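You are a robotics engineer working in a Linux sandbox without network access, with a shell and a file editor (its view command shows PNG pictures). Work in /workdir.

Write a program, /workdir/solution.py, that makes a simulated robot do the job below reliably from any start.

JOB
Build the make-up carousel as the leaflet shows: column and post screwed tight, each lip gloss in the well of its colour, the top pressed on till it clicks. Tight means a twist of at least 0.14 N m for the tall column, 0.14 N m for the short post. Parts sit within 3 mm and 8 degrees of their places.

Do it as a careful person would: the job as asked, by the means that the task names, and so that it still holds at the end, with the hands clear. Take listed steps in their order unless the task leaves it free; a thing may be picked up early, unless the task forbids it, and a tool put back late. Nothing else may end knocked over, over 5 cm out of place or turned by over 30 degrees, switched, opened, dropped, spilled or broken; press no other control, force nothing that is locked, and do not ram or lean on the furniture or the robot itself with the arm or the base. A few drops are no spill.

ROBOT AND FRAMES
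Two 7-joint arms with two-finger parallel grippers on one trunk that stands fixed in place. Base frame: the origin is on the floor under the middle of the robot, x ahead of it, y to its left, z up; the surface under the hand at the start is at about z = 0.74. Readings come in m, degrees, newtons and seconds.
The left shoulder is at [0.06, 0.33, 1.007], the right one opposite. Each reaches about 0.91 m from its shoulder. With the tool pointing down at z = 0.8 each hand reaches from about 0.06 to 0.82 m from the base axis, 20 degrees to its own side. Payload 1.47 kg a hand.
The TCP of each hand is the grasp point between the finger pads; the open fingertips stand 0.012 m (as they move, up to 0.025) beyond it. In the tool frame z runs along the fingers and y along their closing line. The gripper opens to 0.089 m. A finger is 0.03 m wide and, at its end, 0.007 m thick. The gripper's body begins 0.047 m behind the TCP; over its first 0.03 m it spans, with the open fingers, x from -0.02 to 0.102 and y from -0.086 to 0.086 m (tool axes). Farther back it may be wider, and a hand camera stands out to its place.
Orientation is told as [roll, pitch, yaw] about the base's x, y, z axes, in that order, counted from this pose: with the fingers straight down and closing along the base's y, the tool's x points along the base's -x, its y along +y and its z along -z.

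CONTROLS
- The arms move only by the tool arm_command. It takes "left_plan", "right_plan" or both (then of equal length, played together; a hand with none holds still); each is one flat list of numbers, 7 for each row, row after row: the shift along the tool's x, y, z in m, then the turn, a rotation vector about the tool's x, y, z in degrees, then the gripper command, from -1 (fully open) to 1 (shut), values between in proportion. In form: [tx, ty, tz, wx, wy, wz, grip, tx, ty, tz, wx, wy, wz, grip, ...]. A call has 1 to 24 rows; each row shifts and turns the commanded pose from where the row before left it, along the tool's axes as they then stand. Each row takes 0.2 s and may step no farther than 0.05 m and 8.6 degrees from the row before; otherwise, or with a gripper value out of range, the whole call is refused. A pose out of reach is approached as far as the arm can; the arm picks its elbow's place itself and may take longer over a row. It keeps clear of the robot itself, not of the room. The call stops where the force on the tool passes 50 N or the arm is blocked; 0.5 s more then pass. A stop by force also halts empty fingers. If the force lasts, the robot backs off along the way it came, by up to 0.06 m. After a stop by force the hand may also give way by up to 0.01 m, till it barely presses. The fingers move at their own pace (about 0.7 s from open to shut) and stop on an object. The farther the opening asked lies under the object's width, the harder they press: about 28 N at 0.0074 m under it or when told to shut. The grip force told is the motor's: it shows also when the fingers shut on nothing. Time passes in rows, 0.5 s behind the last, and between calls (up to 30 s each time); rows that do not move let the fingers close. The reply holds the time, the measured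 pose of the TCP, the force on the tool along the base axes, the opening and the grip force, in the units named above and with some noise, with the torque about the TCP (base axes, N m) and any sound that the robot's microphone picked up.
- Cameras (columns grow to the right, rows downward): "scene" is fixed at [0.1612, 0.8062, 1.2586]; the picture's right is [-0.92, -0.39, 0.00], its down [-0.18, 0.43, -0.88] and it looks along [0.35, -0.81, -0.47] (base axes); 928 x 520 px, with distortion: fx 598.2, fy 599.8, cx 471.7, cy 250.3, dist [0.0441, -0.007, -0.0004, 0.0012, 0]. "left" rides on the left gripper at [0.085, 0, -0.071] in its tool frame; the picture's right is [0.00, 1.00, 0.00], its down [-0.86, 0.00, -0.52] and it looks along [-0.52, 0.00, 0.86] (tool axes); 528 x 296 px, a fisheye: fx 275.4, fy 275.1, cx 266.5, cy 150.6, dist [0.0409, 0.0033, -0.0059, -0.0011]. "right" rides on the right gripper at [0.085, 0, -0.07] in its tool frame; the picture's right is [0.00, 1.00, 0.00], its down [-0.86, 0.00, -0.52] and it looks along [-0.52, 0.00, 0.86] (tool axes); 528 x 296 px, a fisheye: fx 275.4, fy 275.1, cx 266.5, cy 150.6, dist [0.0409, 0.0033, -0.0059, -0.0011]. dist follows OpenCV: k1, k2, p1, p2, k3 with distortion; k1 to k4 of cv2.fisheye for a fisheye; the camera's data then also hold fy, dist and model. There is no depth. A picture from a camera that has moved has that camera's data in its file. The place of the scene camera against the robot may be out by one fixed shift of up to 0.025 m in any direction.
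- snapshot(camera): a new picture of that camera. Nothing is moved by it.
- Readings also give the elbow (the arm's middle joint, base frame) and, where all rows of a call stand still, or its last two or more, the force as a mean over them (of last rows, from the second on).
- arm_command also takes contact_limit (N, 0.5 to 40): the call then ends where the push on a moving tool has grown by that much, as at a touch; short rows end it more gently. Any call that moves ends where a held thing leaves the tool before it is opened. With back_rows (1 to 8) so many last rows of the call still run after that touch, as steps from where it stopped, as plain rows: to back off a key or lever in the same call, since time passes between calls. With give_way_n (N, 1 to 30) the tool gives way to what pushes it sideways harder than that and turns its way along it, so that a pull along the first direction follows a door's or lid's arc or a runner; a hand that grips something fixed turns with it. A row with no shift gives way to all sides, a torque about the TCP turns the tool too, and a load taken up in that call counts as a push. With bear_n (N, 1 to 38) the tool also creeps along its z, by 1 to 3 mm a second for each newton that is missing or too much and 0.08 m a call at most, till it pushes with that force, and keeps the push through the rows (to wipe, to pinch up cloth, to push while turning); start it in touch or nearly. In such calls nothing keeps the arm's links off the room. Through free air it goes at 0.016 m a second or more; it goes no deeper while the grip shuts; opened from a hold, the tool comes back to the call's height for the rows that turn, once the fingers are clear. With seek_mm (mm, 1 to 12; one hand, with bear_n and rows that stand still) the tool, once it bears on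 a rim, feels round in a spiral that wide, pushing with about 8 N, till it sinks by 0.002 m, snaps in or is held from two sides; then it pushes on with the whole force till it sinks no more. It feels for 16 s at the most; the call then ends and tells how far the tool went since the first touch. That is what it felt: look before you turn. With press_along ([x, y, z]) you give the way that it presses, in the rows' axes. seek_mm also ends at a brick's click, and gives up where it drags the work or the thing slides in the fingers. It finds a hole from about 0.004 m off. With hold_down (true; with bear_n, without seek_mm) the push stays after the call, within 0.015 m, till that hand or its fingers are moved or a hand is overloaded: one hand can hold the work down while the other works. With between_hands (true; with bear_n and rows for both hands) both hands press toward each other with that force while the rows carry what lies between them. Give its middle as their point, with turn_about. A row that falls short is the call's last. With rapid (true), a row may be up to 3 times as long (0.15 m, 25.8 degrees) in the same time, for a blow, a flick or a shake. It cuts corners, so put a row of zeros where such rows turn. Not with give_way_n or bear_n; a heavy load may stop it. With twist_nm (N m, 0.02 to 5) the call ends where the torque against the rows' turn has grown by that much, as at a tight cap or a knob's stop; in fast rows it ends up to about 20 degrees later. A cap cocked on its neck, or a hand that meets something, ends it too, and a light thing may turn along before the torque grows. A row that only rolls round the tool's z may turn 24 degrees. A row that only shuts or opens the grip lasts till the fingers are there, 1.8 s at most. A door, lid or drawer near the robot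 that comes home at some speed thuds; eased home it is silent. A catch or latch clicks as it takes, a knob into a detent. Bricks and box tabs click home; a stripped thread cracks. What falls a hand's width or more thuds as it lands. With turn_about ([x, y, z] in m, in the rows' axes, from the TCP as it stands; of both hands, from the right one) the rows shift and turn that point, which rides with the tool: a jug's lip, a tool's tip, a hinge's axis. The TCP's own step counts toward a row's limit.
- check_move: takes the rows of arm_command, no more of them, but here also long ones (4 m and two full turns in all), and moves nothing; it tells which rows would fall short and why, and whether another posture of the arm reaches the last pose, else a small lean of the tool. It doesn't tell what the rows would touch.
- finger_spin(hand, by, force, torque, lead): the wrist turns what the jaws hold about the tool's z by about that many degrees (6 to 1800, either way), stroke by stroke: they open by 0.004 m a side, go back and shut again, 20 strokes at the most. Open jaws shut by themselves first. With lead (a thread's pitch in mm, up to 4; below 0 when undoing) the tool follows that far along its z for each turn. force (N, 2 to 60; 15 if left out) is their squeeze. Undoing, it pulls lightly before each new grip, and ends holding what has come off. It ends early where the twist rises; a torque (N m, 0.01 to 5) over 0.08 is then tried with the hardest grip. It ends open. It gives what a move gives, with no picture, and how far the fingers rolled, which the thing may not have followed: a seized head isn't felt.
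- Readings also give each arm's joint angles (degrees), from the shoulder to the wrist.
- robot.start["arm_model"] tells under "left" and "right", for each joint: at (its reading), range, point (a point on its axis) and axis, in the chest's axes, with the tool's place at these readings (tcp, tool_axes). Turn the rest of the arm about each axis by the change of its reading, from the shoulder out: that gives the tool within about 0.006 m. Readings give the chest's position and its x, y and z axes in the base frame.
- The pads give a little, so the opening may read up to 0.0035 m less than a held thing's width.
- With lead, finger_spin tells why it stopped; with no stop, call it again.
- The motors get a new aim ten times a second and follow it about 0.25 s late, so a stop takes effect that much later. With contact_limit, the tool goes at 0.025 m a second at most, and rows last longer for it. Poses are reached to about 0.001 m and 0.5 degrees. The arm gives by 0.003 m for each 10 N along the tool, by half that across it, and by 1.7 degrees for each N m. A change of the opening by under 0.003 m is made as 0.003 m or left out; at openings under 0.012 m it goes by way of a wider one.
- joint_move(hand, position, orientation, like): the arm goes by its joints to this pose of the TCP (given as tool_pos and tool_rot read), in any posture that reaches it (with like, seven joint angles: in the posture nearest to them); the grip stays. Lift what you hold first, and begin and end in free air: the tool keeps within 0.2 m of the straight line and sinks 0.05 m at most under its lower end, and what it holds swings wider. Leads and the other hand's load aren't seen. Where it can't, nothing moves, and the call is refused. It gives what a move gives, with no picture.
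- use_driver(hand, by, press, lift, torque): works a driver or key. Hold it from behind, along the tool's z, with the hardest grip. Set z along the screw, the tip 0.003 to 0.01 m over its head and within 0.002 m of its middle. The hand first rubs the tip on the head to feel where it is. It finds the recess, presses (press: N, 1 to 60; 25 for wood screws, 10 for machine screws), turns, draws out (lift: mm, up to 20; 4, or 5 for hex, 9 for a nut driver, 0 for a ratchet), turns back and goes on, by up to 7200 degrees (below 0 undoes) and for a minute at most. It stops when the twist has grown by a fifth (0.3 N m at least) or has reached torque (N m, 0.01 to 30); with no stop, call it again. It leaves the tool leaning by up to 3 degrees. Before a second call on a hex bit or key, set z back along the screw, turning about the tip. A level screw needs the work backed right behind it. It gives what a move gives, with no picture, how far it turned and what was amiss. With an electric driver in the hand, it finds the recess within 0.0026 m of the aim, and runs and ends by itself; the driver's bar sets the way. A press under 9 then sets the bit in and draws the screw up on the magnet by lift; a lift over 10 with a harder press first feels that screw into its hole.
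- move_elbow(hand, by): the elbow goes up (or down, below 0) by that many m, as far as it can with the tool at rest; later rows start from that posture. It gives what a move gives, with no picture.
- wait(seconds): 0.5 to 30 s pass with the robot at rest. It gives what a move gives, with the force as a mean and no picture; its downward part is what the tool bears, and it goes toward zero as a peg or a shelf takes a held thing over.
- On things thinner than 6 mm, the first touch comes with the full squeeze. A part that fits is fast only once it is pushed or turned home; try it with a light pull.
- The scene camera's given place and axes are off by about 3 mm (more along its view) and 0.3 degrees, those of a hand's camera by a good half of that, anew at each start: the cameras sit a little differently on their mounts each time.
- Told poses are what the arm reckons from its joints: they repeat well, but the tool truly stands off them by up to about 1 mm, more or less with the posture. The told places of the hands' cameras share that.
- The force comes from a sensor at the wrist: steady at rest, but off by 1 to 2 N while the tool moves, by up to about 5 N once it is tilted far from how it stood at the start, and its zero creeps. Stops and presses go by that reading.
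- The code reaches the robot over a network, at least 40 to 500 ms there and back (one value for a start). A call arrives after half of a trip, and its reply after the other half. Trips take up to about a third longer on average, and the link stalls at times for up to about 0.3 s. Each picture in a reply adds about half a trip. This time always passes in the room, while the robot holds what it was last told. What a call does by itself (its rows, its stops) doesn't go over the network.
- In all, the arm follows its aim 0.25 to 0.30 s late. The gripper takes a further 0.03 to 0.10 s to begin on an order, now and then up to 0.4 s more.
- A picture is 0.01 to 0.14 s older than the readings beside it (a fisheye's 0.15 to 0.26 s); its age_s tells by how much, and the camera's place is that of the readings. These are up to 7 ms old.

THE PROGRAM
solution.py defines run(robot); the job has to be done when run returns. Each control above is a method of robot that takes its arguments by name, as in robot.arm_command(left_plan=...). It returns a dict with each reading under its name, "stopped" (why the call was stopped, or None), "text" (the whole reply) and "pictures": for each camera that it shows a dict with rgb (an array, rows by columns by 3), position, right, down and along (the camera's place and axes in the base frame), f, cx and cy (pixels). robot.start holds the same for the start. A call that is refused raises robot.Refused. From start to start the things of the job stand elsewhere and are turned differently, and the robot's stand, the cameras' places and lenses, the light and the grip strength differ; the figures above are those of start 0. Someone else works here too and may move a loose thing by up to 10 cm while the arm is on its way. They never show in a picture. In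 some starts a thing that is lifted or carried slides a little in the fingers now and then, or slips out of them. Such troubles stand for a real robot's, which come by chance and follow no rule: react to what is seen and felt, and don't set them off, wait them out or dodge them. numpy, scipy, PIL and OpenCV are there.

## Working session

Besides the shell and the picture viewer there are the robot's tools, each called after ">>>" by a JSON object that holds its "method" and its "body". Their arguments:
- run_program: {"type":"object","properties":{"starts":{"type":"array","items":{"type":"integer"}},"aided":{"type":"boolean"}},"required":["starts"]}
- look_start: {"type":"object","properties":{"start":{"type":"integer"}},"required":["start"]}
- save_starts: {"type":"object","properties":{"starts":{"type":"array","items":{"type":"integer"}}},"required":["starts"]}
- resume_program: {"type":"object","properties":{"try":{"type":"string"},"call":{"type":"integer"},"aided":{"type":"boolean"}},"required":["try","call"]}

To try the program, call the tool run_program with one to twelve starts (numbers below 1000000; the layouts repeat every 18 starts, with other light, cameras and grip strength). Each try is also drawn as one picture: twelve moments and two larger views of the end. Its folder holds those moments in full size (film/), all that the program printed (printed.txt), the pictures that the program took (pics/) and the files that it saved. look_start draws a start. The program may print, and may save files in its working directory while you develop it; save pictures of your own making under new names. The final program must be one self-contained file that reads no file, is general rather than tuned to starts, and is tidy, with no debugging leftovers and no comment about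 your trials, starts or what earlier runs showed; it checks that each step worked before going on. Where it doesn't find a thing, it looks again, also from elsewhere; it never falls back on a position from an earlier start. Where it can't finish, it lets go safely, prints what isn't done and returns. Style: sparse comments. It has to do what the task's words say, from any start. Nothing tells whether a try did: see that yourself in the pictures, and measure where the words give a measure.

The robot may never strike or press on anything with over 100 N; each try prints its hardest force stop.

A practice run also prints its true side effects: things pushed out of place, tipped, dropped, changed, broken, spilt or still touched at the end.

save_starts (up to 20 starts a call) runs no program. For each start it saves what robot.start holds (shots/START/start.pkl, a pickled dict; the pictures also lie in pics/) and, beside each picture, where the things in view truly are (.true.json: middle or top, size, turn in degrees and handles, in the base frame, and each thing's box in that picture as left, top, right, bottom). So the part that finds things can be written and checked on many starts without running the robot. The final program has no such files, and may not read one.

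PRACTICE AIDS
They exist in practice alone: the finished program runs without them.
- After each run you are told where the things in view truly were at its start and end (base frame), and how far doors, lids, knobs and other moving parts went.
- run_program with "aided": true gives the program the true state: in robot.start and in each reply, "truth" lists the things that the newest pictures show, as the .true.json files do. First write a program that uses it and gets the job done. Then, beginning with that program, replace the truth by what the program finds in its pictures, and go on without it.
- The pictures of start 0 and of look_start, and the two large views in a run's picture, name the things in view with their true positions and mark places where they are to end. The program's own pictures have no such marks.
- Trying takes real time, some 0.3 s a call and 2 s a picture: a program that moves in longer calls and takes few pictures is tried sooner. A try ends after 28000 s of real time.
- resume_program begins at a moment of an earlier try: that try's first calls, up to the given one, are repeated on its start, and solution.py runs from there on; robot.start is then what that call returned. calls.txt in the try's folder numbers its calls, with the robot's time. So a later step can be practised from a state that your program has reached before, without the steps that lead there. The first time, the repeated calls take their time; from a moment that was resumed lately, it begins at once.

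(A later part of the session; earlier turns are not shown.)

>>> {"method": "run_program", "body": {"starts": [40,41,42,43,44,45,46,47,48], "aided": true}}

```text
start 40: the program ran to its end; ended at 1663 s after 734 calls; force stops 0; side effects: none; picture: runs/046_start40/film.png
truly, at the start (base frame, m): carousel foot middle [0.591, -0.047, 0.773], turned -78.0 degrees; bearing ring middle [0.452, -0.117, 0.744], turned -25.0 degrees; bearing ring middle [0.776, -0.138, 0.744], turned -67.0 degrees; divider middle [0.478, 0.33, 0.768], turned -90.0 degrees; brush pot middle [0.756, 0.015, 0.763], turned -24.0 degrees; divider middle [0.511, 0.33, 0.768], turned -90.0 degrees; brush pot middle [0.761, 0.098, 0.763], turned 149.0 degrees; divider middle [0.55, 0.33, 0.768], turned -90.0 degrees; brush pot middle [0.558, 0.447, 0.763], turned 85.0 degrees; divider middle [0.586, 0.33, 0.768], turned -90.0 degrees; brush pot middle [0.755, 0.289, 0.763], turned -46.0 degrees; lip gloss middle [0.8, -0.249, 0.771], turned 30.0 degrees; lip gloss middle [0.693, -0.312, 0.771], turned 93.0 degrees; lip gloss middle [0.715, -0.254, 0.771], turned -10.0 degrees; lip gloss middle [0.68, 0.106, 0.771], turned 147.0 degrees; large deck middle [0.532, 0.156, 0.754], turned -93.0 degrees
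truly, at the end (base frame, m): carousel foot middle [0.529, -0.045, 0.773], turned -51.0 degrees; divider middle [0.585, -0.014, 0.791], turned 31.0 degrees; brush pot middle [0.588, -0.061, 0.792], turned 67.0 degrees; divider middle [0.494, 0.009, 0.791], turned -59.0 degrees; brush pot middle [0.543, 0.015, 0.792], turned 91.0 degrees; divider middle [0.563, -0.1, 0.791], turned -59.0 degrees; brush pot middle [0.468, -0.03, 0.792], turned 25.0 degrees; divider middle [0.474, -0.08, 0.791], turned -149.0 degrees; brush pot middle [0.512, -0.105, 0.792], turned -16.0 degrees; lip gloss middle [0.567, -0.024, 0.904], turned 30.0 degrees; lip gloss middle [0.507, -0.007, 0.904], turned 120.0 degrees; lip gloss middle [0.491, -0.068, 0.904], turned 30.0 degrees; lip gloss middle [0.551, -0.084, 0.904], turned -150.0 degrees; large deck middle [0.528, -0.046, 0.779], turned -59.0 degrees; small deck middle [0.529, -0.046, 0.883], turned 30.0 degrees; tall column middle [0.529, -0.045, 0.852], turned -27.0 degrees
Trying again: the column has slid in the fingers.
Trying again: the post has slid in the fingers.
BUILT

start 41: the program ran to its end; ended at 1411 s after 650 calls; force stops 0; side effects: none; picture: runs/046_start41/film.png
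truly, at the start (base frame, m): carousel foot middle [0.561, -0.16, 0.773], turned -93.0 degrees; bearing ring middle [0.661, -0.347, 0.744], turned 131.0 degrees; bearing ring middle [0.753, -0.319, 0.744], turned 146.0 degrees; divider middle [0.478, 0.23, 0.768], turned -90.0 degrees; brush pot middle [0.676, 0.031, 0.763], turned 42.0 degrees; divider middle [0.511, 0.23, 0.768], turned -90.0 degrees; brush pot middle [0.584, 0.367, 0.763], turned -1.0 degrees; divider middle [0.55, 0.23, 0.768], turned -90.0 degrees; brush pot middle [0.691, -0.071, 0.763], turned 156.0 degrees; divider middle [0.586, 0.23, 0.768], turned -90.0 degrees; brush pot middle [0.697, 0.201, 0.763], turned 66.0 degrees; lip gloss middle [0.767, -0.186, 0.771], turned 76.0 degrees; lip gloss middle [0.702, -0.516, 0.771], turned -104.0 degrees; lip gloss middle [0.71, -0.232, 0.771], turned 42.0 degrees; lip gloss middle [0.68, -0.407, 0.771], turned 100.0 degrees; large deck middle [0.535, 0.058, 0.754], turned -89.0 degrees
truly, at the end (base frame, m): carousel foot middle [0.47, -0.118, 0.773], turned -75.0 degrees; divider middle [0.449, -0.057, 0.791], turned 110.0 degrees; brush pot middle [0.495, -0.062, 0.792], turned -117.0 degrees; divider middle [0.49, -0.179, 0.791], turned 110.0 degrees; brush pot middle [0.443, -0.174, 0.792], turned -86.0 degrees; divider middle [0.531, -0.098, 0.791], turned 20.0 degrees; brush pot middle [0.526, -0.144, 0.792], turned -4.0 degrees; divider middle [0.41, -0.142, 0.791], turned -160.0 degrees; brush pot middle [0.413, -0.091, 0.792], turned -48.0 degrees; lip gloss middle [0.508, -0.096, 0.904], turned 120.0 degrees; lip gloss middle [0.448, -0.079, 0.904], turned -60.0 degrees; lip gloss middle [0.432, -0.14, 0.904], turned -60.0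 degrees; lip gloss middle [0.492, -0.156, 0.904], turned 119.0 degrees; large deck middle [0.47, -0.118, 0.779], turned -70.0 degrees; small deck middle [0.47, -0.118, 0.883], turned 30.0 degrees; tall column middle [0.47, -0.118, 0.852], turned -71.0 degrees
BUILT

start 42: the program ran to its end; ended at 1493 s after 662 calls; force stops 0; side effects: none; picture: runs/046_start42/film.png
truly, at the start (base frame, m): carousel foot middle [0.552, -0.011, 0.773], turned -90.0 degrees; bearing ring middle [0.651, -0.154, 0.744], turned -24.0 degrees; bearing ring middle [0.387, 0.031, 0.744], turned 54.0 degrees; divider middle [0.428, 0.38, 0.768], turned -90.0 degrees; brush pot middle [0.653, 0.484, 0.763], turned -12.0 degrees; divider middle [0.461, 0.38, 0.768], turned -90.0 degrees; brush pot middle [0.741, 0.371, 0.763], turned -126.0 degrees; divider middle [0.5, 0.38, 0.768], turned -90.0 degrees; brush pot middle [0.733, 0.006, 0.763], turned 162.0 degrees; divider middle [0.536, 0.38, 0.768], turned -90.0 degrees; brush pot middle [0.69, 0.184, 0.763], turned -42.0 degrees; lip gloss middle [0.555, -0.389, 0.771], turned 20.0 degrees; lip gloss middle [0.444, -0.021, 0.771], turned 97.0 degrees; lip gloss middle [0.441, -0.384, 0.771], turned -107.0 degrees; lip gloss middle [0.419, -0.066, 0.771], turned 93.0 degrees; large deck middle [0.49, 0.222, 0.754], turned 93.0 degrees
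truly, at the end (base frame, m): carousel foot middle [0.575, -0.003, 0.773], turned -130.0 degrees; divider middle [0.535, -0.054, 0.791], turned -130.0 degrees; brush pot middle [0.568, 0.059, 0.792], turned 10.0 degrees; divider middle [0.617, 0.046, 0.791], turned 50.0 degrees; brush pot middle [0.513, -0.008, 0.792], turned -62.0 degrees; divider middle [0.625, -0.042, 0.791], turned -40.0 degrees; brush pot middle [0.637, 0.003, 0.792], turned 3.0 degrees; divider middle [0.526, 0.04, 0.791], turned -40.0 degrees; brush pot middle [0.58, -0.065, 0.792], turned -22.0 degrees; lip gloss middle [0.55, 0.034, 0.904], turned 125.0 degrees; lip gloss middle [0.539, -0.027, 0.904], turned 124.0 degrees; lip gloss middle [0.6, -0.039, 0.904], turned -146.0 degrees; lip gloss middle [0.611, 0.023, 0.904], turned 35.0 degrees; large deck middle [0.575, -0.003, 0.779], turned 50.0 degrees; small deck middle [0.575, -0.002, 0.883], turned 125.0 degrees; tall column middle [0.575, -0.003, 0.852], turned -66.0 degrees
Trying again: the orange lip gloss has moved.
BUILT

start 43: the program ran to its end; ended at 1634 s after 769 calls; force stops 0; side effects: none; picture: runs/046_start43/film.png
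truly, at the start (base frame, m): carousel foot middle [0.61, -0.1, 0.773], turned -90.0 degrees; bearing ring middle [0.681, 0.156, 0.744], turned -128.0 degrees; bearing ring middle [0.736, -0.128, 0.744], turned 102.0 degrees; divider middle [0.478, 0.28, 0.768], turned -90.0 degrees; brush pot middle [0.714, 0.062, 0.763], turned 109.0 degrees; divider middle [0.511, 0.28, 0.768], turned -90.0 degrees; brush pot middle [0.8, 0.161, 0.763], turned 156.0 degrees; divider middle [0.55, 0.28, 0.768], turned -90.0 degrees; brush pot middle [0.743, -0.013, 0.763], turned -59.0 degrees; divider middle [0.586, 0.28, 0.768], turned -90.0 degrees; brush pot middle [0.482, 0.351, 0.763], turned -124.0 degrees; lip gloss middle [0.767, -0.33, 0.771], turned 98.0 degrees; lip gloss middle [0.735, -0.521, 0.771], turned -173.0 degrees; lip gloss middle [0.7, -0.54, 0.771], turned 97.0 degrees; lip gloss middle [0.667, -0.214, 0.771], turned -93.0 degrees; large deck middle [0.496, 0.112, 0.754], turned -154.0 degrees
truly, at the end (base frame, m): carousel foot middle [0.49, -0.087, 0.773], turned -70.0 degrees; bearing ring middle [0.49, -0.088, 0.865], turned -176.0 degrees; divider middle [0.441, -0.045, 0.791], turned -39.0 degrees; brush pot middle [0.552, -0.08, 0.792], turned 11.0 degrees; divider middle [0.538, -0.129, 0.791], turned -39.0 degrees; brush pot middle [0.483, -0.026, 0.792], turned 27.0 degrees; divider middle [0.531, -0.039, 0.791], turned 51.0 degrees; brush pot middle [0.496, -0.149, 0.792], turned -24.0 degrees; divider middle [0.451, -0.139, 0.791], turned -129.0 degrees; brush pot middle [0.428, -0.094, 0.792], turned 151.0 degrees; lip gloss middle [0.48, -0.13, 0.904], turned 167.0 degrees; lip gloss middle [0.533, -0.098, 0.904], turned -104.0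 degrees; lip gloss middle [0.448, -0.077, 0.904], turned -104.0 degrees; large deck middle [0.49, -0.087, 0.779], turned -129.0 degrees; small deck middle [0.49, -0.087, 0.883], turned -103.0 degrees; tall column middle [0.49, -0.087, 0.852], turned -63.0 degrees
Trying again: the orange lip gloss has slid in the fingers.
Trying again: the brown lip gloss has moved.
Trying again: the purple lip gloss slipped out of the fingers.
BUILT

start 44: the program ran to its end; ended at 1453 s after 676 calls; force stops 0; side effects: none; picture: runs/046_start44/film.png
truly, at the start (base frame, m): carousel foot middle [0.546, -0.105, 0.773], turned -77.0 degrees; bearing ring middle [0.405, -0.081, 0.744], turned 84.0 degrees; bearing ring middle [0.704, -0.138, 0.744], turned -86.0 degrees; divider middle [0.428, 0.28, 0.768], turned -90.0 degrees; brush pot middle [0.701, -0.022, 0.763], turned -126.0 degrees; divider middle [0.461, 0.28, 0.768], turned -90.0 degrees; brush pot middle [0.701, -0.203, 0.763], turned -124.0 degrees; divider middle [0.5, 0.28, 0.768], turned -90.0 degrees; brush pot middle [0.433, 0.403, 0.763], turned 105.0 degrees; divider middle [0.536, 0.28, 0.768], turned -90.0 degrees; brush pot middle [0.374, 0.333, 0.763], turned 24.0 degrees; lip gloss middle [0.573, -0.468, 0.771], turned 111.0 degrees; lip gloss middle [0.719, -0.273, 0.771], turned 164.0 degrees; lip gloss middle [0.559, -0.541, 0.771], turned 160.0 degrees; lip gloss middle [0.393, -0.45, 0.771], turned -65.0 degrees; large deck middle [0.484, 0.11, 0.754], turned -83.0 degrees
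truly, at the end (base frame, m): carousel foot middle [0.487, -0.091, 0.773], turned -72.0 degrees; bearing ring middle [0.487, -0.09, 0.865], turned -50.0 degrees; divider middle [0.435, -0.13, 0.791], turned -144.0 degrees; brush pot middle [0.548, -0.1, 0.792], turned -16.0 degrees; divider middle [0.523, -0.143, 0.791], turned 126.0 degrees; brush pot middle [0.496, -0.029, 0.792], turned -132.0 degrees; divider middle [0.45, -0.038, 0.791], turned 126.0 degrees; brush pot middle [0.477, -0.152, 0.792], turned 21.0 degrees; divider middle [0.54, -0.054, 0.791], turned 36.0 degrees; brush pot middle [0.425, -0.081, 0.792], turned -119.0 degrees; lip gloss middle [0.516, -0.057, 0.904], turned -130.0 degrees; lip gloss middle [0.453, -0.063, 0.904], turned 51.0 degrees; lip gloss middle [0.459, -0.124, 0.904], turned -130.0 degrees; lip gloss middle [0.521, -0.119, 0.904], turned 139.0 degrees; large deck middle [0.487, -0.09, 0.779], turned -144.0 degrees; small deck middle [0.487, -0.091, 0.883], turned 50.0 degrees
BUILT

start 45: the program ran to its end; ended at 1524 s after 672 calls; force stops 0; side effects: none; picture: runs/046_start45/film.png
truly, at the start (base frame, m): carousel foot middle [0.56, -0.15, 0.773], turned -90.0 degrees; bearing ring middle [0.71, -0.227, 0.744], turned -127.0 degrees; bearing ring middle [0.404, -0.36, 0.744], turned -105.0 degrees; divider middle [0.428, 0.23, 0.768], turned -90.0 degrees; brush pot middle [0.415, -0.103, 0.763], turned 103.0 degrees; divider middle [0.461, 0.23, 0.768], turned -90.0 degrees; brush pot middle [0.694, -0.004, 0.763], turned -20.0 degrees; divider middle [0.5, 0.23, 0.768], turned -90.0 degrees; brush pot middle [0.698, 0.169, 0.763], turned 120.0 degrees; divider middle [0.536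, 0.23, 0.768], turned -90.0 degrees; brush pot middle [0.641, 0.273, 0.763], turned -136.0 degrees; lip gloss middle [0.391, -0.45, 0.771], turned -105.0 degrees; lip gloss middle [0.727, -0.061, 0.771], turned 88.0 degrees; lip gloss middle [0.674, -0.479, 0.771], turned -67.0 degrees; lip gloss middle [0.529, -0.584, 0.771], turned -100.0 degrees; large deck middle [0.53, 0.049, 0.754], turned -88.0 degrees
truly, at the end (base frame, m): carousel foot middle [0.444, -0.132, 0.773], turned -70.0 degrees; bearing ring middle [0.444, -0.132, 0.865], turned -104.0 degrees; divider middle [0.422, -0.072, 0.791], turned 111.0 degrees; brush pot middle [0.501, -0.157, 0.792], turned 20.0 degrees; divider middle [0.466, -0.193, 0.791], turned 111.0 degrees; brush pot middle [0.387, -0.107, 0.792], turned 16.0 degrees; divider middle [0.503, -0.107, 0.791], turned 21.0 degrees; brush pot middle [0.468, -0.075, 0.792], turned -82.0 degrees; divider middle [0.383, -0.154, 0.791], turned -159.0 degrees; brush pot middle [0.418, -0.189, 0.792], turned 170.0 degrees; lip gloss middle [0.488, -0.139, 0.904], turned -10.0 degrees; lip gloss middle [0.452, -0.088, 0.904], turned 170.0 degrees; lip gloss middle [0.401, -0.125, 0.904], turned -9.0 degrees; lip gloss middle [0.437, -0.175, 0.904], turned -100.0 degrees; large deck middle [0.444, -0.132, 0.779], turned -69.0 degrees; small deck middle [0.444, -0.132, 0.883], turned -10.0 degrees
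BUILT

start 46: the program ran to its end; ended at 1677 s after 724 calls; force stops 0; side effects: none; picture: runs/046_start46/film.png
truly, at the start (base frame, m): carousel foot middle [0.56, -0.1, 0.773], turned -90.0 degrees; bearing ring middle [0.715, 0.061, 0.744], turned -89.0 degrees; bearing ring middle [0.439, -0.084, 0.744], turned -146.0 degrees; divider middle [0.428, 0.28, 0.768], turned -90.0 degrees; brush pot middle [0.675, -0.041, 0.763], turned 172.0 degrees; divider middle [0.461, 0.28, 0.768], turned -90.0 degrees; brush pot middle [0.786, 0.096, 0.763], turned -23.0 degrees; divider middle [0.5, 0.28, 0.768], turned -90.0 degrees; brush pot middle [0.364, 0.258, 0.763], turned -77.0 degrees; divider middle [0.536, 0.28, 0.768], turned -90.0 degrees; brush pot middle [0.684, 0.378, 0.763], turned -167.0 degrees; lip gloss middle [0.382, -0.274, 0.771], turned -84.0 degrees; lip gloss middle [0.383, -0.377, 0.771], turned -17.0 degrees; lip gloss middle [0.648, -0.35, 0.771], turned 160.0 degrees; lip gloss middle [0.387, -0.214, 0.771], turned 13.0 degrees; large deck middle [0.504, 0.117, 0.754], turned -87.0 degrees
truly, at the end (base frame, m): carousel foot middle [0.495, -0.083, 0.773], turned -63.0 degrees; divider middle [0.438, -0.112, 0.791], turned -151.0 degrees; brush pot middle [0.555, -0.1, 0.792], turned 34.0 degrees; divider middle [0.525, -0.14, 0.791], turned -61.0 degrees; brush pot middle [0.435, -0.066, 0.792], turned -40.0 degrees; divider middle [0.465, -0.026, 0.791], turned 119.0 degrees; brush pot middle [0.478, -0.143, 0.792], turned 177.0 degrees; divider middle [0.552, -0.053, 0.791], turned 29.0 degrees; brush pot middle [0.511, -0.023, 0.792], turned 130.0 degrees; lip gloss middle [0.537, -0.096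, 0.904], turned -18.0 degrees; lip gloss middle [0.508, -0.041, 0.904], turned -17.0 degrees; lip gloss middle [0.453, -0.07, 0.904], turned 74.0 degrees; lip gloss middle [0.482, -0.125, 0.904], turned 73.0 degrees; large deck middle [0.495, -0.083, 0.779], turned -61.0 degrees; small deck middle [0.495, -0.083, 0.883], turned -17.0 degrees; tall column middle [0.495, -0.083, 0.852], turned -59.0 degrees
Trying again: the pot isn't where it should be.
BUILT

start 47: the program ran to its end; ended at 1499 s after 698 calls; force stops 0; side effects: none; picture: runs/046_start47/film.png
truly, at the start (base frame, m): carousel foot middle [0.608, 0.066, 0.773], turned -91.0 degrees; bearing ring middle [0.753, 0.081, 0.744], turned 134.0 degrees; bearing ring middle [0.463, 0.018, 0.744], turned 139.0 degrees; divider middle [0.478, 0.43, 0.768], turned -90.0 degrees; brush pot middle [0.762, 0.011, 0.763], turned -135.0 degrees; divider middle [0.511, 0.43, 0.768], turned -90.0 degrees; brush pot middle [0.66, -0.056, 0.763], turned -101.0 degrees; divider middle [0.55, 0.43, 0.768], turned -90.0 degrees; brush pot middle [0.747, 0.325, 0.763], turned -36.0 degrees; divider middle [0.586, 0.43, 0.768], turned -90.0 degrees; brush pot middle [0.634, 0.5, 0.763], turned -29.0 degrees; lip gloss middle [0.655, -0.119, 0.771], turned 125.0 degrees; lip gloss middle [0.597, -0.4, 0.771], turned 23.0 degrees; lip gloss middle [0.657, -0.19, 0.771], turned -175.0 degrees; lip gloss middle [0.711, -0.205, 0.771], turned 144.0 degrees; large deck middle [0.557, 0.263, 0.754], turned -90.0 degrees
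truly, at the end (base frame, m): carousel foot middle [0.517, 0.057, 0.773], turned -136.0 degrees; divider middle [0.565, 0.015, 0.791], turned -42.0 degrees; brush pot middle [0.579, 0.06, 0.792], turned 48.0 degrees; divider middle [0.468, 0.099, 0.791], turned -42.0 degrees; brush pot middle [0.513, 0.119, 0.792], turned -112.0 degrees; divider middle [0.562, 0.104, 0.791], turned -132.0 degrees; brush pot middle [0.52, -0.005, 0.792], turned -19.0 degrees; divider middle [0.475, 0.008, 0.791], turned -132.0 degrees; brush pot middle [0.455, 0.054, 0.792], turned 152.0 degrees; lip gloss middle [0.485, 0.088, 0.904], turned -132.0 degrees; lip gloss middle [0.487, 0.026, 0.904], turned 137.0 degrees; lip gloss middle [0.549, 0.028, 0.904], turned 136.0 degrees; lip gloss middle [0.547, 0.09, 0.904], turned -43.0 degrees; large deck middle [0.517, 0.057, 0.779], turned -132.0 degrees; small deck middle [0.517, 0.058, 0.883], turned 137.0 degrees; tall column middle [0.517, 0.057, 0.852], turned -56.0 degrees
BUILT

start 48: the program ran to its end; ended at 1707 s after 735 calls; force stops 0; side effects: none; picture: runs/046_start48/film.png
truly, at the start (base frame, m): carousel foot middle [0.595, -0.048, 0.773], turned 90.0 degrees; bearing ring middle [0.461, -0.091, 0.744], turned -134.0 degrees; bearing ring middle [0.433, -0.187, 0.744], turned -116.0 degrees; divider middle [0.478, 0.38, 0.768], turned -90.0 degrees; brush pot middle [0.728, 0.145, 0.763], turned -5.0 degrees; divider middle [0.511, 0.38, 0.768], turned -90.0 degrees; brush pot middle [0.691, 0.357, 0.763], turned -7.0 degrees; divider middle [0.55, 0.38, 0.768], turned -90.0 degrees; brush pot middle [0.605, 0.076, 0.763], turned -174.0 degrees; divider middle [0.586, 0.38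, 0.768], turned -90.0 degrees; brush pot middle [0.651, 0.436, 0.763], turned 173.0 degrees; lip gloss middle [0.442, -0.321, 0.771], turned 88.0 degrees; lip gloss middle [0.72, -0.024, 0.771], turned 127.0 degrees; lip gloss middle [0.724, 0.019, 0.771], turned -25.0 degrees; lip gloss middle [0.75, -0.138, 0.771], turned 176.0 degrees; large deck middle [0.538, 0.224, 0.754], turned -82.0 degrees
truly, at the end (base frame, m): bearing ring middle [0.506, -0.037, 0.865], turned -91.0 degrees; divider middle [0.567, -0.019, 0.791], turned -161.0 degrees; brush pot middle [0.562, -0.065, 0.792], turned -121.0 degrees; divider middle [0.487, 0.024, 0.791], turned 109.0 degrees; brush pot middle [0.533, 0.018, 0.792], turned 73.0 degrees; divider middle [0.528, -0.098, 0.791], turned -71.0 degrees; brush pot middle [0.45, -0.01, 0.792], turned 85.0 degrees; brush pot middle [0.478, -0.093, 0.792], turned 100.0 degrees; lip gloss middle [0.515, -0.081, 0.904], turned -169.0 degrees; lip gloss middle [0.55, -0.029, 0.904], turned 101.0 degrees; lip gloss middle [0.497, 0.006, 0.904], turned 12.0 degrees; lip gloss middle [0.463, -0.046, 0.904], turned -169.0 degrees; large deck middle [0.506, -0.037, 0.779], turned -71.0 degrees; small deck middle [0.506, -0.037, 0.883], turned -79.0 degrees; tall column middle [0.506, -0.037, 0.852], turned -70.0 degrees; short post middle [0.506, -0.037, 0.931], turned -51.0 degrees
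Trying again: the large deck isn't where it should be.
BUILT
```

```bash
cd /workdir; cat tr.sh; for s in 40 43 46 48; do echo == $s; ./tr.sh 046_start$s 170 | grep -B5 -A4 Trying; done
```

```text
#!/bin/bash
sed 's/  */ /g;s/np.float[0-9]*//g;s/array//g;s/\[ /[/g' /workdir/runs/$1/trace.txt | cut -c1-${2:-170}
== 40
SAVED 2 + 152
38 sight column 0.66 [-0.6 1.3 0. -0. 0. -0. ]
39 took right 0.0249 [-0.4 -0.3 0.3] [564.9 -375.1 817.7 -179.9 0. 105.3]
40 gauge column 0.64 12.4 0.0243
41 SLID 
Trying again: the column has slid in the fingers.
SAVED trouble41 + 165
42 down True [0.3 -0.5 14.9 0. 0. 0.3] [-0.5 -0.5 0.1] [432.5 -192.5 740. 0. 0. 45. ]
43 sight column 0.54 [0.2 -0.7 0. -0. -0. -0. ]
44 took right 0.0249 [-0.7 -0.5 0.3] [432.8 -192.3 809.7 180. 0.2 165.3]
--
181 down True [1.4 -0.7 0.5 -0.1 -0.1 0. ] [0.1 -0.7 0.6] [517.5 -477.5 740. 0. 0. 150. ]
182 sight post 0.59 [1.4 -1.1 0. -0. 0. 0. ]
183 took right 0.0243 [-0.2 -0.5 0.2] [518.1 -478.8 771.3 179.9 -0.1 45.2]
184 gauge post 0.38 3.3 0.0249
185 SLID 
Trying again: the post has slid in the fingers.
SAVED trouble185 + 533
186 down True [-0.1 -0.7 3.8 -0. -0.1 0.1] [-0.2 -0.2 0.2] [435. 105. 740. 0. 0. -135.]
187 sight post 0.60 [-0.2 -0.8 0. 0. 0. -0. ]
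188 took right 0.0243 [-0.7 -0.4 0.4] [434.9 104.2 771.5 -179.9 0.3 165.2]
== 43
SAVED 15 + 588
203 sight orange lip gloss 0.64 [-1.7 4.2 0. -0. -0. 1.4]
204 took right 0.0180 [0.7 0.2 -0.2] [699.5 -542.3 797.6 179.9 0. 7.8]
205 gauge orange lip gloss 0.54 4.1 true [-0.7 0.7 5.3] 0.0180
206 SLID 
Trying again: the orange lip gloss has slid in the fingers.
SAVED trouble206 + 602
207 down True [1.1 0.5 5.7 -0.2 -0. -0.4] [0.9 0.4 0.4] [500. 87.5 740. 0. 0. -60. ]
208 sight orange lip gloss 0.65 [1.2 0.2 0. -0. -0. -0.6]
209 took right 0.0180 [0.3 0.1 0.2] [501. 87.2 796.8 -179.9 0.1 -61.1]
--
217 sight orange lip gloss 0.26 [-0.2 0.3 -0. 0. -0. -0.2]
218 sight small deck 0.63 [0.1 0.1 -0. -0. -0. -0.2]
219 confirm orange lip gloss [0.3 0.5]
SAVED 16 + 634
220 sight brown lip gloss 0.52 [1. 3.7 0. 0. -0. 21.7]
Trying again: the brown lip gloss has moved.
SAVED trouble220 + 640
221 sight brown lip gloss 0.63 [-0.2 -0.3 0. -0. -0. 5.6]
222 took right 0.0184 [0.6 0.4 -0.1] [667.7 -215.5 796.6 179.8 0.1 -1.5]
223 gauge brown lip gloss 0.31 -1.0 true [-1. -0.9 -0.1] 0.0180
--
232 confirm brown lip gloss [0.7 0.4]
SAVED 17 + 666
233 sight purple lip gloss 0.56 [-3.4 5.6 0. 0. -0. -5. ]
234 took right 0.0180 [0.6 0.1 0.1] [732.6 -523.7 796.8 179.6 -8.1 6.3]
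235 slip 0.0 0.018 stopped in row 14 (right hand): the held thing left the tool; the commanded pose is now the measured one [592.2 -226.9 900.3 -179.9 -7.8 -7.2]
Trying again: the purple lip gloss slipped out of the fingers.
SAVED trouble235 + 680
236 sight top 0.76 [2.8 1. 0. -0. -0. 0. ]
237 spot purple lip gloss [(0.46, ([620.2, -262.8, 748.8, 90. , -0. , 73.7])), (0.65, ([622.6, -263.3, 748.1, 66.3, -0.3, 79.4]))]
238 sight purple lip gloss 0.71 [0. -0.2 0. -0. -0. 0.3]
== 46
109 sight divider 0.75 [-4.3 0.1 0.2 -4.2 7.7 0.5]
110 sight large deck 0.77 [0.9 -0.2 0. -0. 0. 0.4]
111 confirm divider [2.3 2.9]
SAVED 7 + 311
112 sight pot 0.02 [-12.6 -14.1 46. -180. 0. -0. ]
Trying again: the pot isn't where it should be.
SAVED trouble112 + 318
113 spot pot [(0.98, ([612.4, 351.7, 740. , 0. , -0. , 0. ]))]
114 sight pot 0.92 [-0.1 0.1 0. -0. -0. 0. ]
115 took left 0.0392 [0.1 0.7 0.1] [607.6 357.3 785.3 -180. 8.2 134.5]
== 48
1 cal right 0.88 [3.1 0.5 -0.6 -0.1 0.1 0. ]
Trying again: the large deck isn't where it should be.
SAVED trouble1 + 35
2 spot large deck [(0.21, ([487.3, 208.6, 740. , -0. , -0. , 11.5])), (0.16, ([490.6, 215.3, 745.1, 2.6, 2.8, 7.1]))]
3 unwind right [1.9 -6.2 -10.2 101.8 -1. 84.3 -53.2]
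4 spot large deck [(0.38, ([481.5, 206.7, 740. , -0. , 0. , 8.2])), (0.23, ([480.7, 203.9, 744. , -2.7, 0.6, 7.9]))]
```

View /workdir/runs/046_start43/film.png

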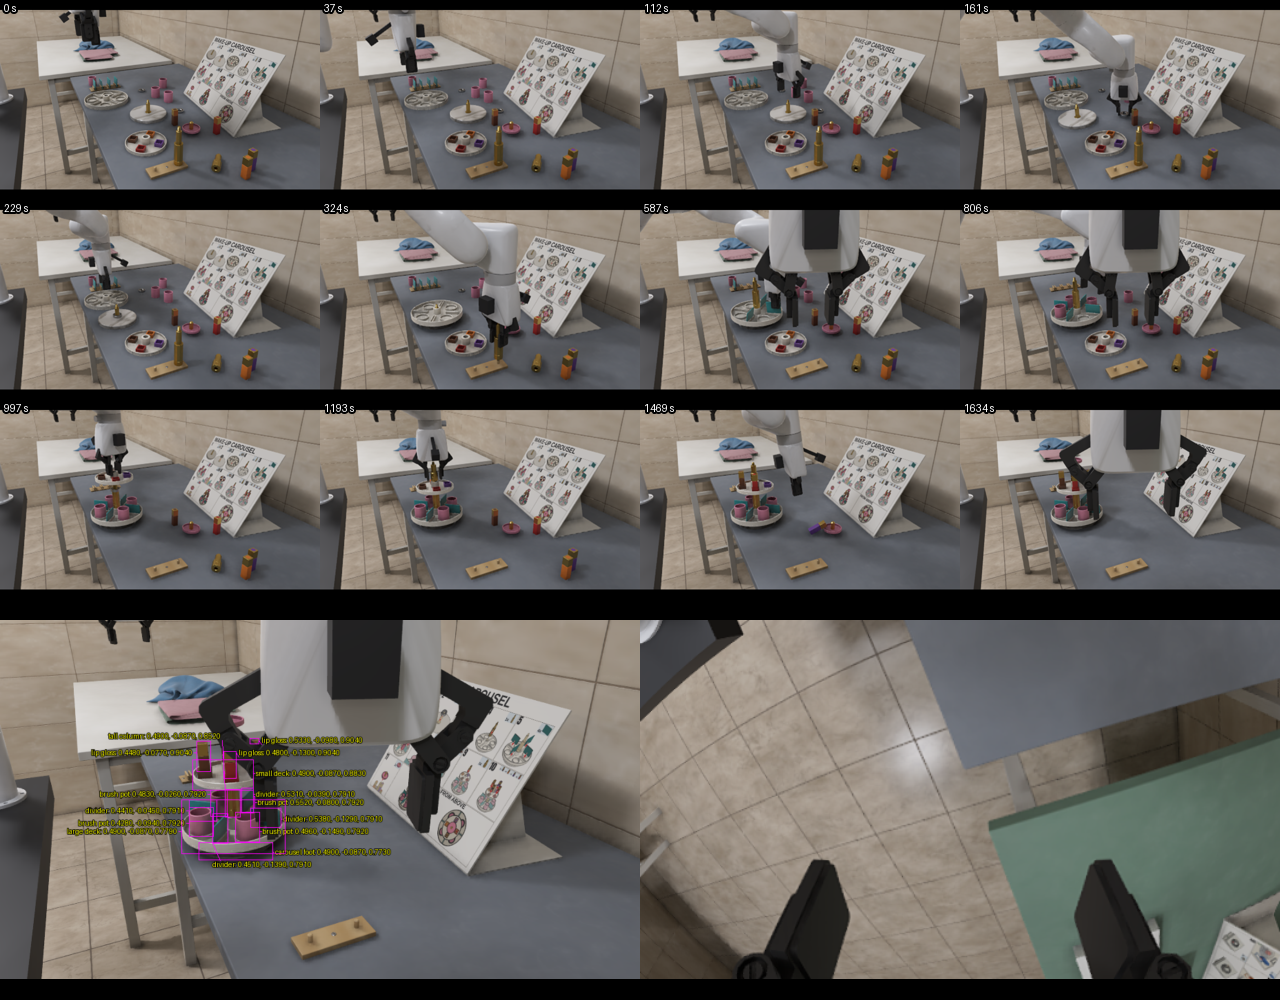

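```bash
cd /workdir && ./tr.sh 046_start48 200 | head -40; ls runs/046_start48 | head -30
```

```text
1 cal right 0.88 [3.1 0.5 -0.6 -0.1 0.1 0. ]
Trying again: the large deck isn't where it should be.
SAVED trouble1 + 35
2 spot large deck [(0.21, ([487.3, 208.6, 740. , -0. , -0. , 11.5])), (0.16, ([490.6, 215.3, 745.1, 2.6, 2.8, 7.1]))]
3 unwind right [1.9 -6.2 -10.2 101.8 -1. 84.3 -53.2]
4 spot large deck [(0.38, ([481.5, 206.7, 740. , -0. , 0. , 8.2])), (0.23, ([480.7, 203.9, 744. , -2.7, 0.6, 7.9]))]
5 spot large deck [(0.23, ([483.6, 207.6, 740. , 0. , 0. , 8.1])), (0.15, ([488.6, 214.7, 745.3, 2.8, 2.3, 7.5]))]
6 cal left 0.85 [0.7 3.3 -3.3 -0.1 -0. -0. ]
SAVED 0 + 76
7 site [505. -37.5] 1.3
8 sight ring 0.99 [2. 3.7 -0. -0. 0. -0. ]
9 took right 0.0340 [-0.1 -0.6 0.1] [460.1 -91.8 764.4 -179.9 -0.1 104.9]
10 down True [-0.2 1.4 -0. 0.1 0. -0. ] [-0.6 -0.4 0.3] [455. -260. 740. 0. 0. 15.]
11 sight foot 0.73 [2.1 3.9 -0. -0. 0. 0. ]
12 took right 0.0151 [-0.4 0.3 0.3] [594.3 -49.4 788.8 180. 0.2 149.9]
13 down True [0.3 0.3 0.1 -0. -0.1 0. ] [0. -0.2 -5.3] [505. -37.5 740. 0. 0. 30. ]
14 sight foot 0.85 [-0.4 0.4 -0. -0. -0. -0. ]
15 sight ring 0.95 [2.3 3.4 -0. -0. 0. 0. ]
16 took right 0.0331 [-0.3 -0.6 0.2] [432.4 -188.1 766.1 179.9 0.1 165.1]
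17 gauge ring 0.96 -0.6 true [-0.2 0.5 -0.1] 0.0331
18 sight foot 0.84 [0.1 -0.1 -0. -0. -0. -0. ]
19 try 0.0 0.0 at[-0. 0.] z31.2 F[-0.1 -0.8 0.1] 
20 home -0.2 F[0. -0.4 0.7] HIT
21 sight ring 0.75 [0.1 0.3 0. -0. -0. 0. ]
22 confirm ring [0.3]
23 sight ring 0.75 [0.6 -0.1 0. -0. -0. -0. ]
24 confirm ring [0.6]
SAVED 1 + 144
25 sight large deck 0.82 [0.6 -1.1 0. -0. 0. -0.3]
26 took right 0.0281 [-0.3 -0.2 0.1] [484.9 206.5 773.2 179.9 0. 158. ]
27 gauge large deck 0.85 0.3 true [-0. -0. 0.6] 0.0281
28 sight foot 0.79 [1.1 1.3 0. 0. 0. 0. ]
29 try 0.0 0.0 at[-0.2 -0.2] z26.7 F[-0.3 -0.5 -1.5] HIT
30 try 0.0 0.0 at[0.3 -0.6] z26.0 F[0. -0.8 -1.6] HIT
31 try 1.3 0.0 at[-1. -0.2] z27.1 F[-0.4 -0.6 -1.7] HIT
32 try 0.7 1.1 at[-0.9 0.5] z27.6 F[-0.3 -0.7 -1.4] HIT
33 try -0.6 1.1 at[0.5 0.4] z26.7 F[-0.4 -0.7 -1.4] HIT
34 try -1.3 0.0 at[1.1 -0.7] z25.7 F[0.1 -0.8 -1. ] HIT
35 try -0.7 -1.1 at[0.6 -0.9] z23.1 F[-0.2 -0.7 -1.4] 
36 home 0.0 F[-0.7 -1. 0.5] HIT
calls.txt
film
film.png
log.txt
o001_cal.png
o006_cal.png
o008_sight.png
o011_sight.png
o014_sight.png
o015_sight.png
o017_gauge.png
o018_sight.png
o021_sight.png
o023_sight.png
o025_sight.png
o027_gauge.png
o028_sight.png
o037_sight.png
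o039_sight.png
o041_sight.png
o043_gauge.png
o044_sight.png
o049_sight.png
o051_gauge.png
o052_sight.png
o055_sight.png
o056_sight.png
o058_sight.png
o059_sight.png
o061_sight.png
```

```bash
cd /workdir && cat src/4_bench.py
```

```text
# ---------------------------------------------------------------- looking and moving about

COUNTS = {"large deck": 1, "foot": 1, "small deck": 1, "column": 1, "top": 1, "pot": 4,
          **dict.fromkeys(GLOSSES, 1), "post": 1, "ring": 2, "divider": 4}
LOOKOUTS = {"left": ((.40, .08, 0), (.60, .04, -10), (.62, .34, 12), (.40, .36, 25)),
            "right": ((.40, -.42, -35), (.62, -.42, -22), (.62, -.16, 0), (.40, -.14, 0))}
STRETCH = 0.632


class Bench:
    def __init__(self, robot):
        self.robot, self.arms = robot, [Arm(robot, "left"), Arm(robot, "right")]
        self.parts, self.doubted, self.maps = [], [], {}
        self.table = self.active = self.site = None

    def every(self, *kinds):
        return [part for part in self.parts if part.kind in kinds]

    def one(self, kind):
        return self.every(kind)[0]

    def heights(self, margin, *without):
        if self.table is None:
            return BARE
        parts = [part for part in self.parts if part not in without + tuple(arm.held for arm in self.arms)]
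        state = b"".join(part.T.tobytes() for part in parts)
        if self.maps.get(margin, [None])[0] != state:
            self.maps[margin] = state, cv2.dilate(self.table.heights(parts), disc(margin))
        return self.maps[margin][1]

    def update(self, part, T):
        """Gives a part a new pose and takes along what stands on it."""
        for other in self.parts:
            if other.on is part:
                self.update(other, T @ inv(part.T) @ other.T)
        part.T = T

    def route(self, arm, goal):
        """A way to the goal that keeps the hand and its load just clear of all things."""
        start, s = arm.aim, np.linspace(0, 1, 121)[:, None]
        ends = [np.r_[T[:3, 3], arm.spin(T), tilt_of(T)] for T in (start, goal)]
        way = ends[0] * (1 - s) + ends[1] * s
        make = lambda row: changed(tool_at(*row[:4]), np.r_[0, 0, 0, row[4:]])
        heights = np.maximum(self.heights(0.015) + 0.02 * bool(arm.held), 0.055 * (norm((goal - start)[:2, 3]) > 0.08))
        floor = way[:, 2] + rise([make(row) for row in way], arm.outline(), heights) + 0.015
        effort = lambda d: np.maximum(norm(d[..., :3] * [1, 1, 1.5]) / 0.032, (abs(d[..., 3]) + np.degrees(norm(d[..., 4:]))) / 8)
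        if arm.held:
            floor[[0, -1]] = np.maximum(floor, way[:, 2])[[0, -1]]
            way[:, 2] = way[:, 2].min()
        way[:, 2] = np.maximum(way[:, 2], (floor - 0.025 * effort(ends[1] - ends[0]) * abs(s - s.T)).max(1))
        way = np.vstack([ends[0], way, ends[1]])
        spent = np.r_[0, np.cumsum(effort(np.diff(way, axis=0)) + 1e-9)]
        calls = int(spent[-1] / 19) + 1
        count = int(spent[-1] / calls) + 3
        pace = np.cumsum(np.tile(np.minimum(1, np.minimum(np.arange(count), np.arange(count)[::-1]) / 2 + 0.5), calls))
        way = np.array([np.interp(pace / pace[-1] * spent[-1], spent, column) for column in way.T]).T
        return [[make(row) for row in leg] for leg in np.split(way, calls)]

    def travel(self, arm, goal):
        for other in self.arms:
            if other is not arm and norm((other.aim - self.parking(other))[:3, 3]) > 0.01:
                self.drive(other, self.parking(other))
        self.active = arm
        if not arm.held and abs(arm.joints[2]) > 65 and norm((goal - arm.aim)[:3, 3]) > 0.08:
            self.unwind(arm)
        self.drive(arm, goal)

    def unwind(self, arm):
        """Gets the arm out of a posture in which its shoulder would run into a stop."""
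        high = tool_at(0.5, 0.4 * arm.side, 1.1, 135 * arm.side)
        if not all(arm.play(leg) for leg in self.route(arm, high)):
            arm.line(moved(arm.aim, z=max(0, high[2, 3] - arm.aim[2, 3])))
        arm.swing(high)
        trace("unwind", None, None, None, f"{arm.name} {arm.joints}")

    @staticmethod
    def parking(arm):
        return tool_at(0.42, 0.66 * arm.side, 1.05, 110 * arm.side)

    def drive(self, arm, goal):
        for _ in range(3):
            legs = self.route(arm, goal)
            if all(arm.play(leg, rest=2 * (leg is legs[-1])) for leg in legs):
                if norm(difference(arm.tool, goal) * [1, 1, .5, .08, .08, .08]) < 0.0018:
                    return
                arm.aim = arm.tool
                if norm(difference(arm.tool, goal)) < 0.02 and arm.line(goal, rest=2):
                    return
            else:
                trace("blocked", None, None, None, f"{arm.stopped} {vec(arm.tool)} {vec(goal)}")
                way = sum(legs, [])
                back = way[nearest(way, arm.tool)::-1][:10]
                if arm.line(back[0]):
                    arm.play(back)
                self.unwind(arm)
        raise Trouble(f"the {arm.name} arm didn't get there")

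    def hover(self, arm, T):
        """Goes to a pose, or as near over it as there is room."""
        self.travel(arm, moved(T, z=max(0, rise([T], arm.outline(), self.heights(0.015))[0] + 0.02)))

    def look_from(self, arm, T):
        arm.grip = -1.0
        self.hover(arm, T)
        return arm.look()

    def overview(self, shift=0.0):
        views = []
        for arm in self.arms:
            for x, y, yaw in LOOKOUTS[arm.name]:
                views.append(self.look_from(arm, tool_at(x - shift, y + shift * arm.side, 0.98, yaw + 800 * shift * arm.side)))
            if arm.eye.table_colour is None:
                arm.eye.table_colour = np.median(np.vstack([view.table_pixels() for view in views[-4:]]), 0)
        return views

    def nearest_arm(self, point):
        return min(self.arms, key=lambda arm: norm(point[:2] - arm.shoulder[:2]))

    def look_around(self, point):
        arm = self.nearest_arm(point)
        out = (point - arm.shoulder)[:2]
        x, y = arm.shoulder[:2] + out * np.clip(norm(out), 0.35, 0.62) / norm(out)
        for turn in (60, 180, 300):
            yield self.look_from(arm, tool_at(x, y, TABLE + 0.17, bearing(out) + arm.side * turn))

    def spot(self, part, views):
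        """The best match for a part in these views, wherever and however it rests."""
        others = [other for other in self.parts if other is not part and other not in self.doubted]
        if part.on:
            found = [examine(part.kind, moved(part.T, *xy - part.T[:2, 3]), (0,), views)
                     for xy in candidates(part.kind, views, part.T[2, 3] - TABLE)]
        else:
            found = detect(part.kind, [view.without(others) for view in views], others, fallen=True)[:1]
            if not (found and found[0].score > 0.7):
                found += detect_askew(part.kind, views, others, self.table, self.heights(0.012, part))
        trace("spot", None, None, None, f"{part} {[(round(float(p.score), 2), vec(p.T)) for p in found[:3]]}")
        return [seen for seen in found if seen.sure and any(norm(seen.middle - arm.shoulder) < 0.91 for arm in self.arms)]

    def adopt(self, part, found):
        """Takes over the best of the matches; a mounted part moves with all that is under it."""
        seen, bottom = max(found, key=lambda seen: seen.score), part
        while bottom.on:
            bottom = bottom.on
        self.update(bottom, moved(bottom.T, *(seen.T - part.T)[:3, 3]))
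        self.update(part, seen.T)
        part.shape, part.wells = seen.shape, seen.wells

    def review(self, point, views):
        """Brings the poses of the parts round a point up to date."""
        for part in self.parts:
            loose = not part.on and not any(other.on is part for other in self.parts)
            if (loose or part.kind in DECKS) and part not in self.doubted and norm((part.middle - point)[:2]) < 0.13:
                seen = self.measure(part, *views)
                if seen or loose:
                    self.adopt(part, [seen] if seen else self.spot(part, views) or [part])

    def search(self, part):
        """Looks for a part round its last place, then all over the table."""
        views = list(self.look_around(part.middle))
        self.review(part.middle, views)
        found = self.spot(part, views)
        for shift in (0.0, 0.05):
            if not any(seen.score > SURE[part.kind] + 0.15 - 3 * shift for seen in found):
                afar = self.spot(part, self.overview(shift))
                if afar:
                    found += self.spot(part, list(self.look_around(max(afar, key=lambda seen: seen.score).middle)))
        if not found:
            raise Trouble(f"the {part} is nowhere to be seen")
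        self.adopt(part, found)

    def doubt(self, part):
        self.doubted.append(part)
        return Trouble(f"the {part} isn't where it should be")

    def survey(self):
        for arm in self.arms:
            arm.line(moved(arm.aim, z=max(0, 1.05 - arm.aim[2, 3])))
            arm.swing(self.parking(arm))
        views = []
        for shift in (0.0, 0.05):
            views += self.overview(shift)
            found, missing = [], []
            for kind, count in COUNTS.items():
                seen = rack_guess(views) if kind == "divider" else detect(kind, views, found)
                seen = [part for part in seen[:count] if part.sure]
                found += seen
                missing += [kind] * (count - len(seen))
            if not missing:
                break
        self.parts, self.table = found, Table(views, found)
        return missing

    def unhidden(self, view, part):
        """The view without whatever may hide the part."""
        return view.without([other for other in self.parts if other is not part and other is not part.on], part.middle[2])

    def measure(self, part, *views):
        """The part as the views show it, if it stands about where it should."""
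        views = [self.unhidden(view, part) for view in views]
        yaws = (0,) if part.upright else range(-12, 13, 4)
        if part.kind in GLOSSES and part.upright and not part.on:
            yaws = range(-42, 45, 6)
        seen = max((examine(part.kind, part.T, yaws, views, span, part.wells) for span in (0.003, 0.012)),
                   key=lambda seen: seen.score)
        over = seen.T @ pose(z=part.shape.height, roll=180)
        if part.kind == "pot" and mouth(over, views) > mouth(seen.T, views) + 1:
            seen.T = over
        trace("sight", views[0], seen.shape, seen.T, f"{part} {seen.score:.2f} {dif(part.T, seen.T)}")
        return seen if seen.score > 0.8 * SURE[part.kind] else None

    def sight(self, part, *views):
        seen = self.measure(part, *views)
        if not seen:
            raise self.doubt(part)
        self.adopt(part, [seen])

    def calibrate(self, arm, deck):
        """Finds the camera's true place on the hand by turning it over a deck."""
        poses = [tool_at(*deck.T[:2, 3], TABLE + 0.085, bearing(deck.middle - arm.shoulder) + arm.side * turn)
                 for turn in (50, 170, 290)]
        views = [self.unhidden(self.look_from(arm, T), deck) for T in poses]
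        seen = [examine(deck.kind, deck.T, (0,), [view], wells=deck.wells) for view in views]
        if any(not part.sure or norm(part.middle - seen[0].middle) > 0.012 for part in seen):
            raise self.doubt(deck)
        middle = np.mean([part.middle for part in seen], 0)
        error = np.mean([(part.middle - middle) @ view.camera[:3, :3] for view, part in zip(views, seen)], 0)
        arm.eye.mount = arm.eye.mount @ pose(*-error)
        deck.T, share = fit(deck.shape, moved(seen[-1].T, *middle - seen[-1].middle), views, (3, 3, .3, .15, .15, 3),
                            reaches=(5, 3, 2, 1.5, 1.5), eye=arm.eye)
        trace("cal", views[0], deck.shape, deck.T, f"{arm.name} {share:.2f} {vec(arm.eye.mount)}")
```

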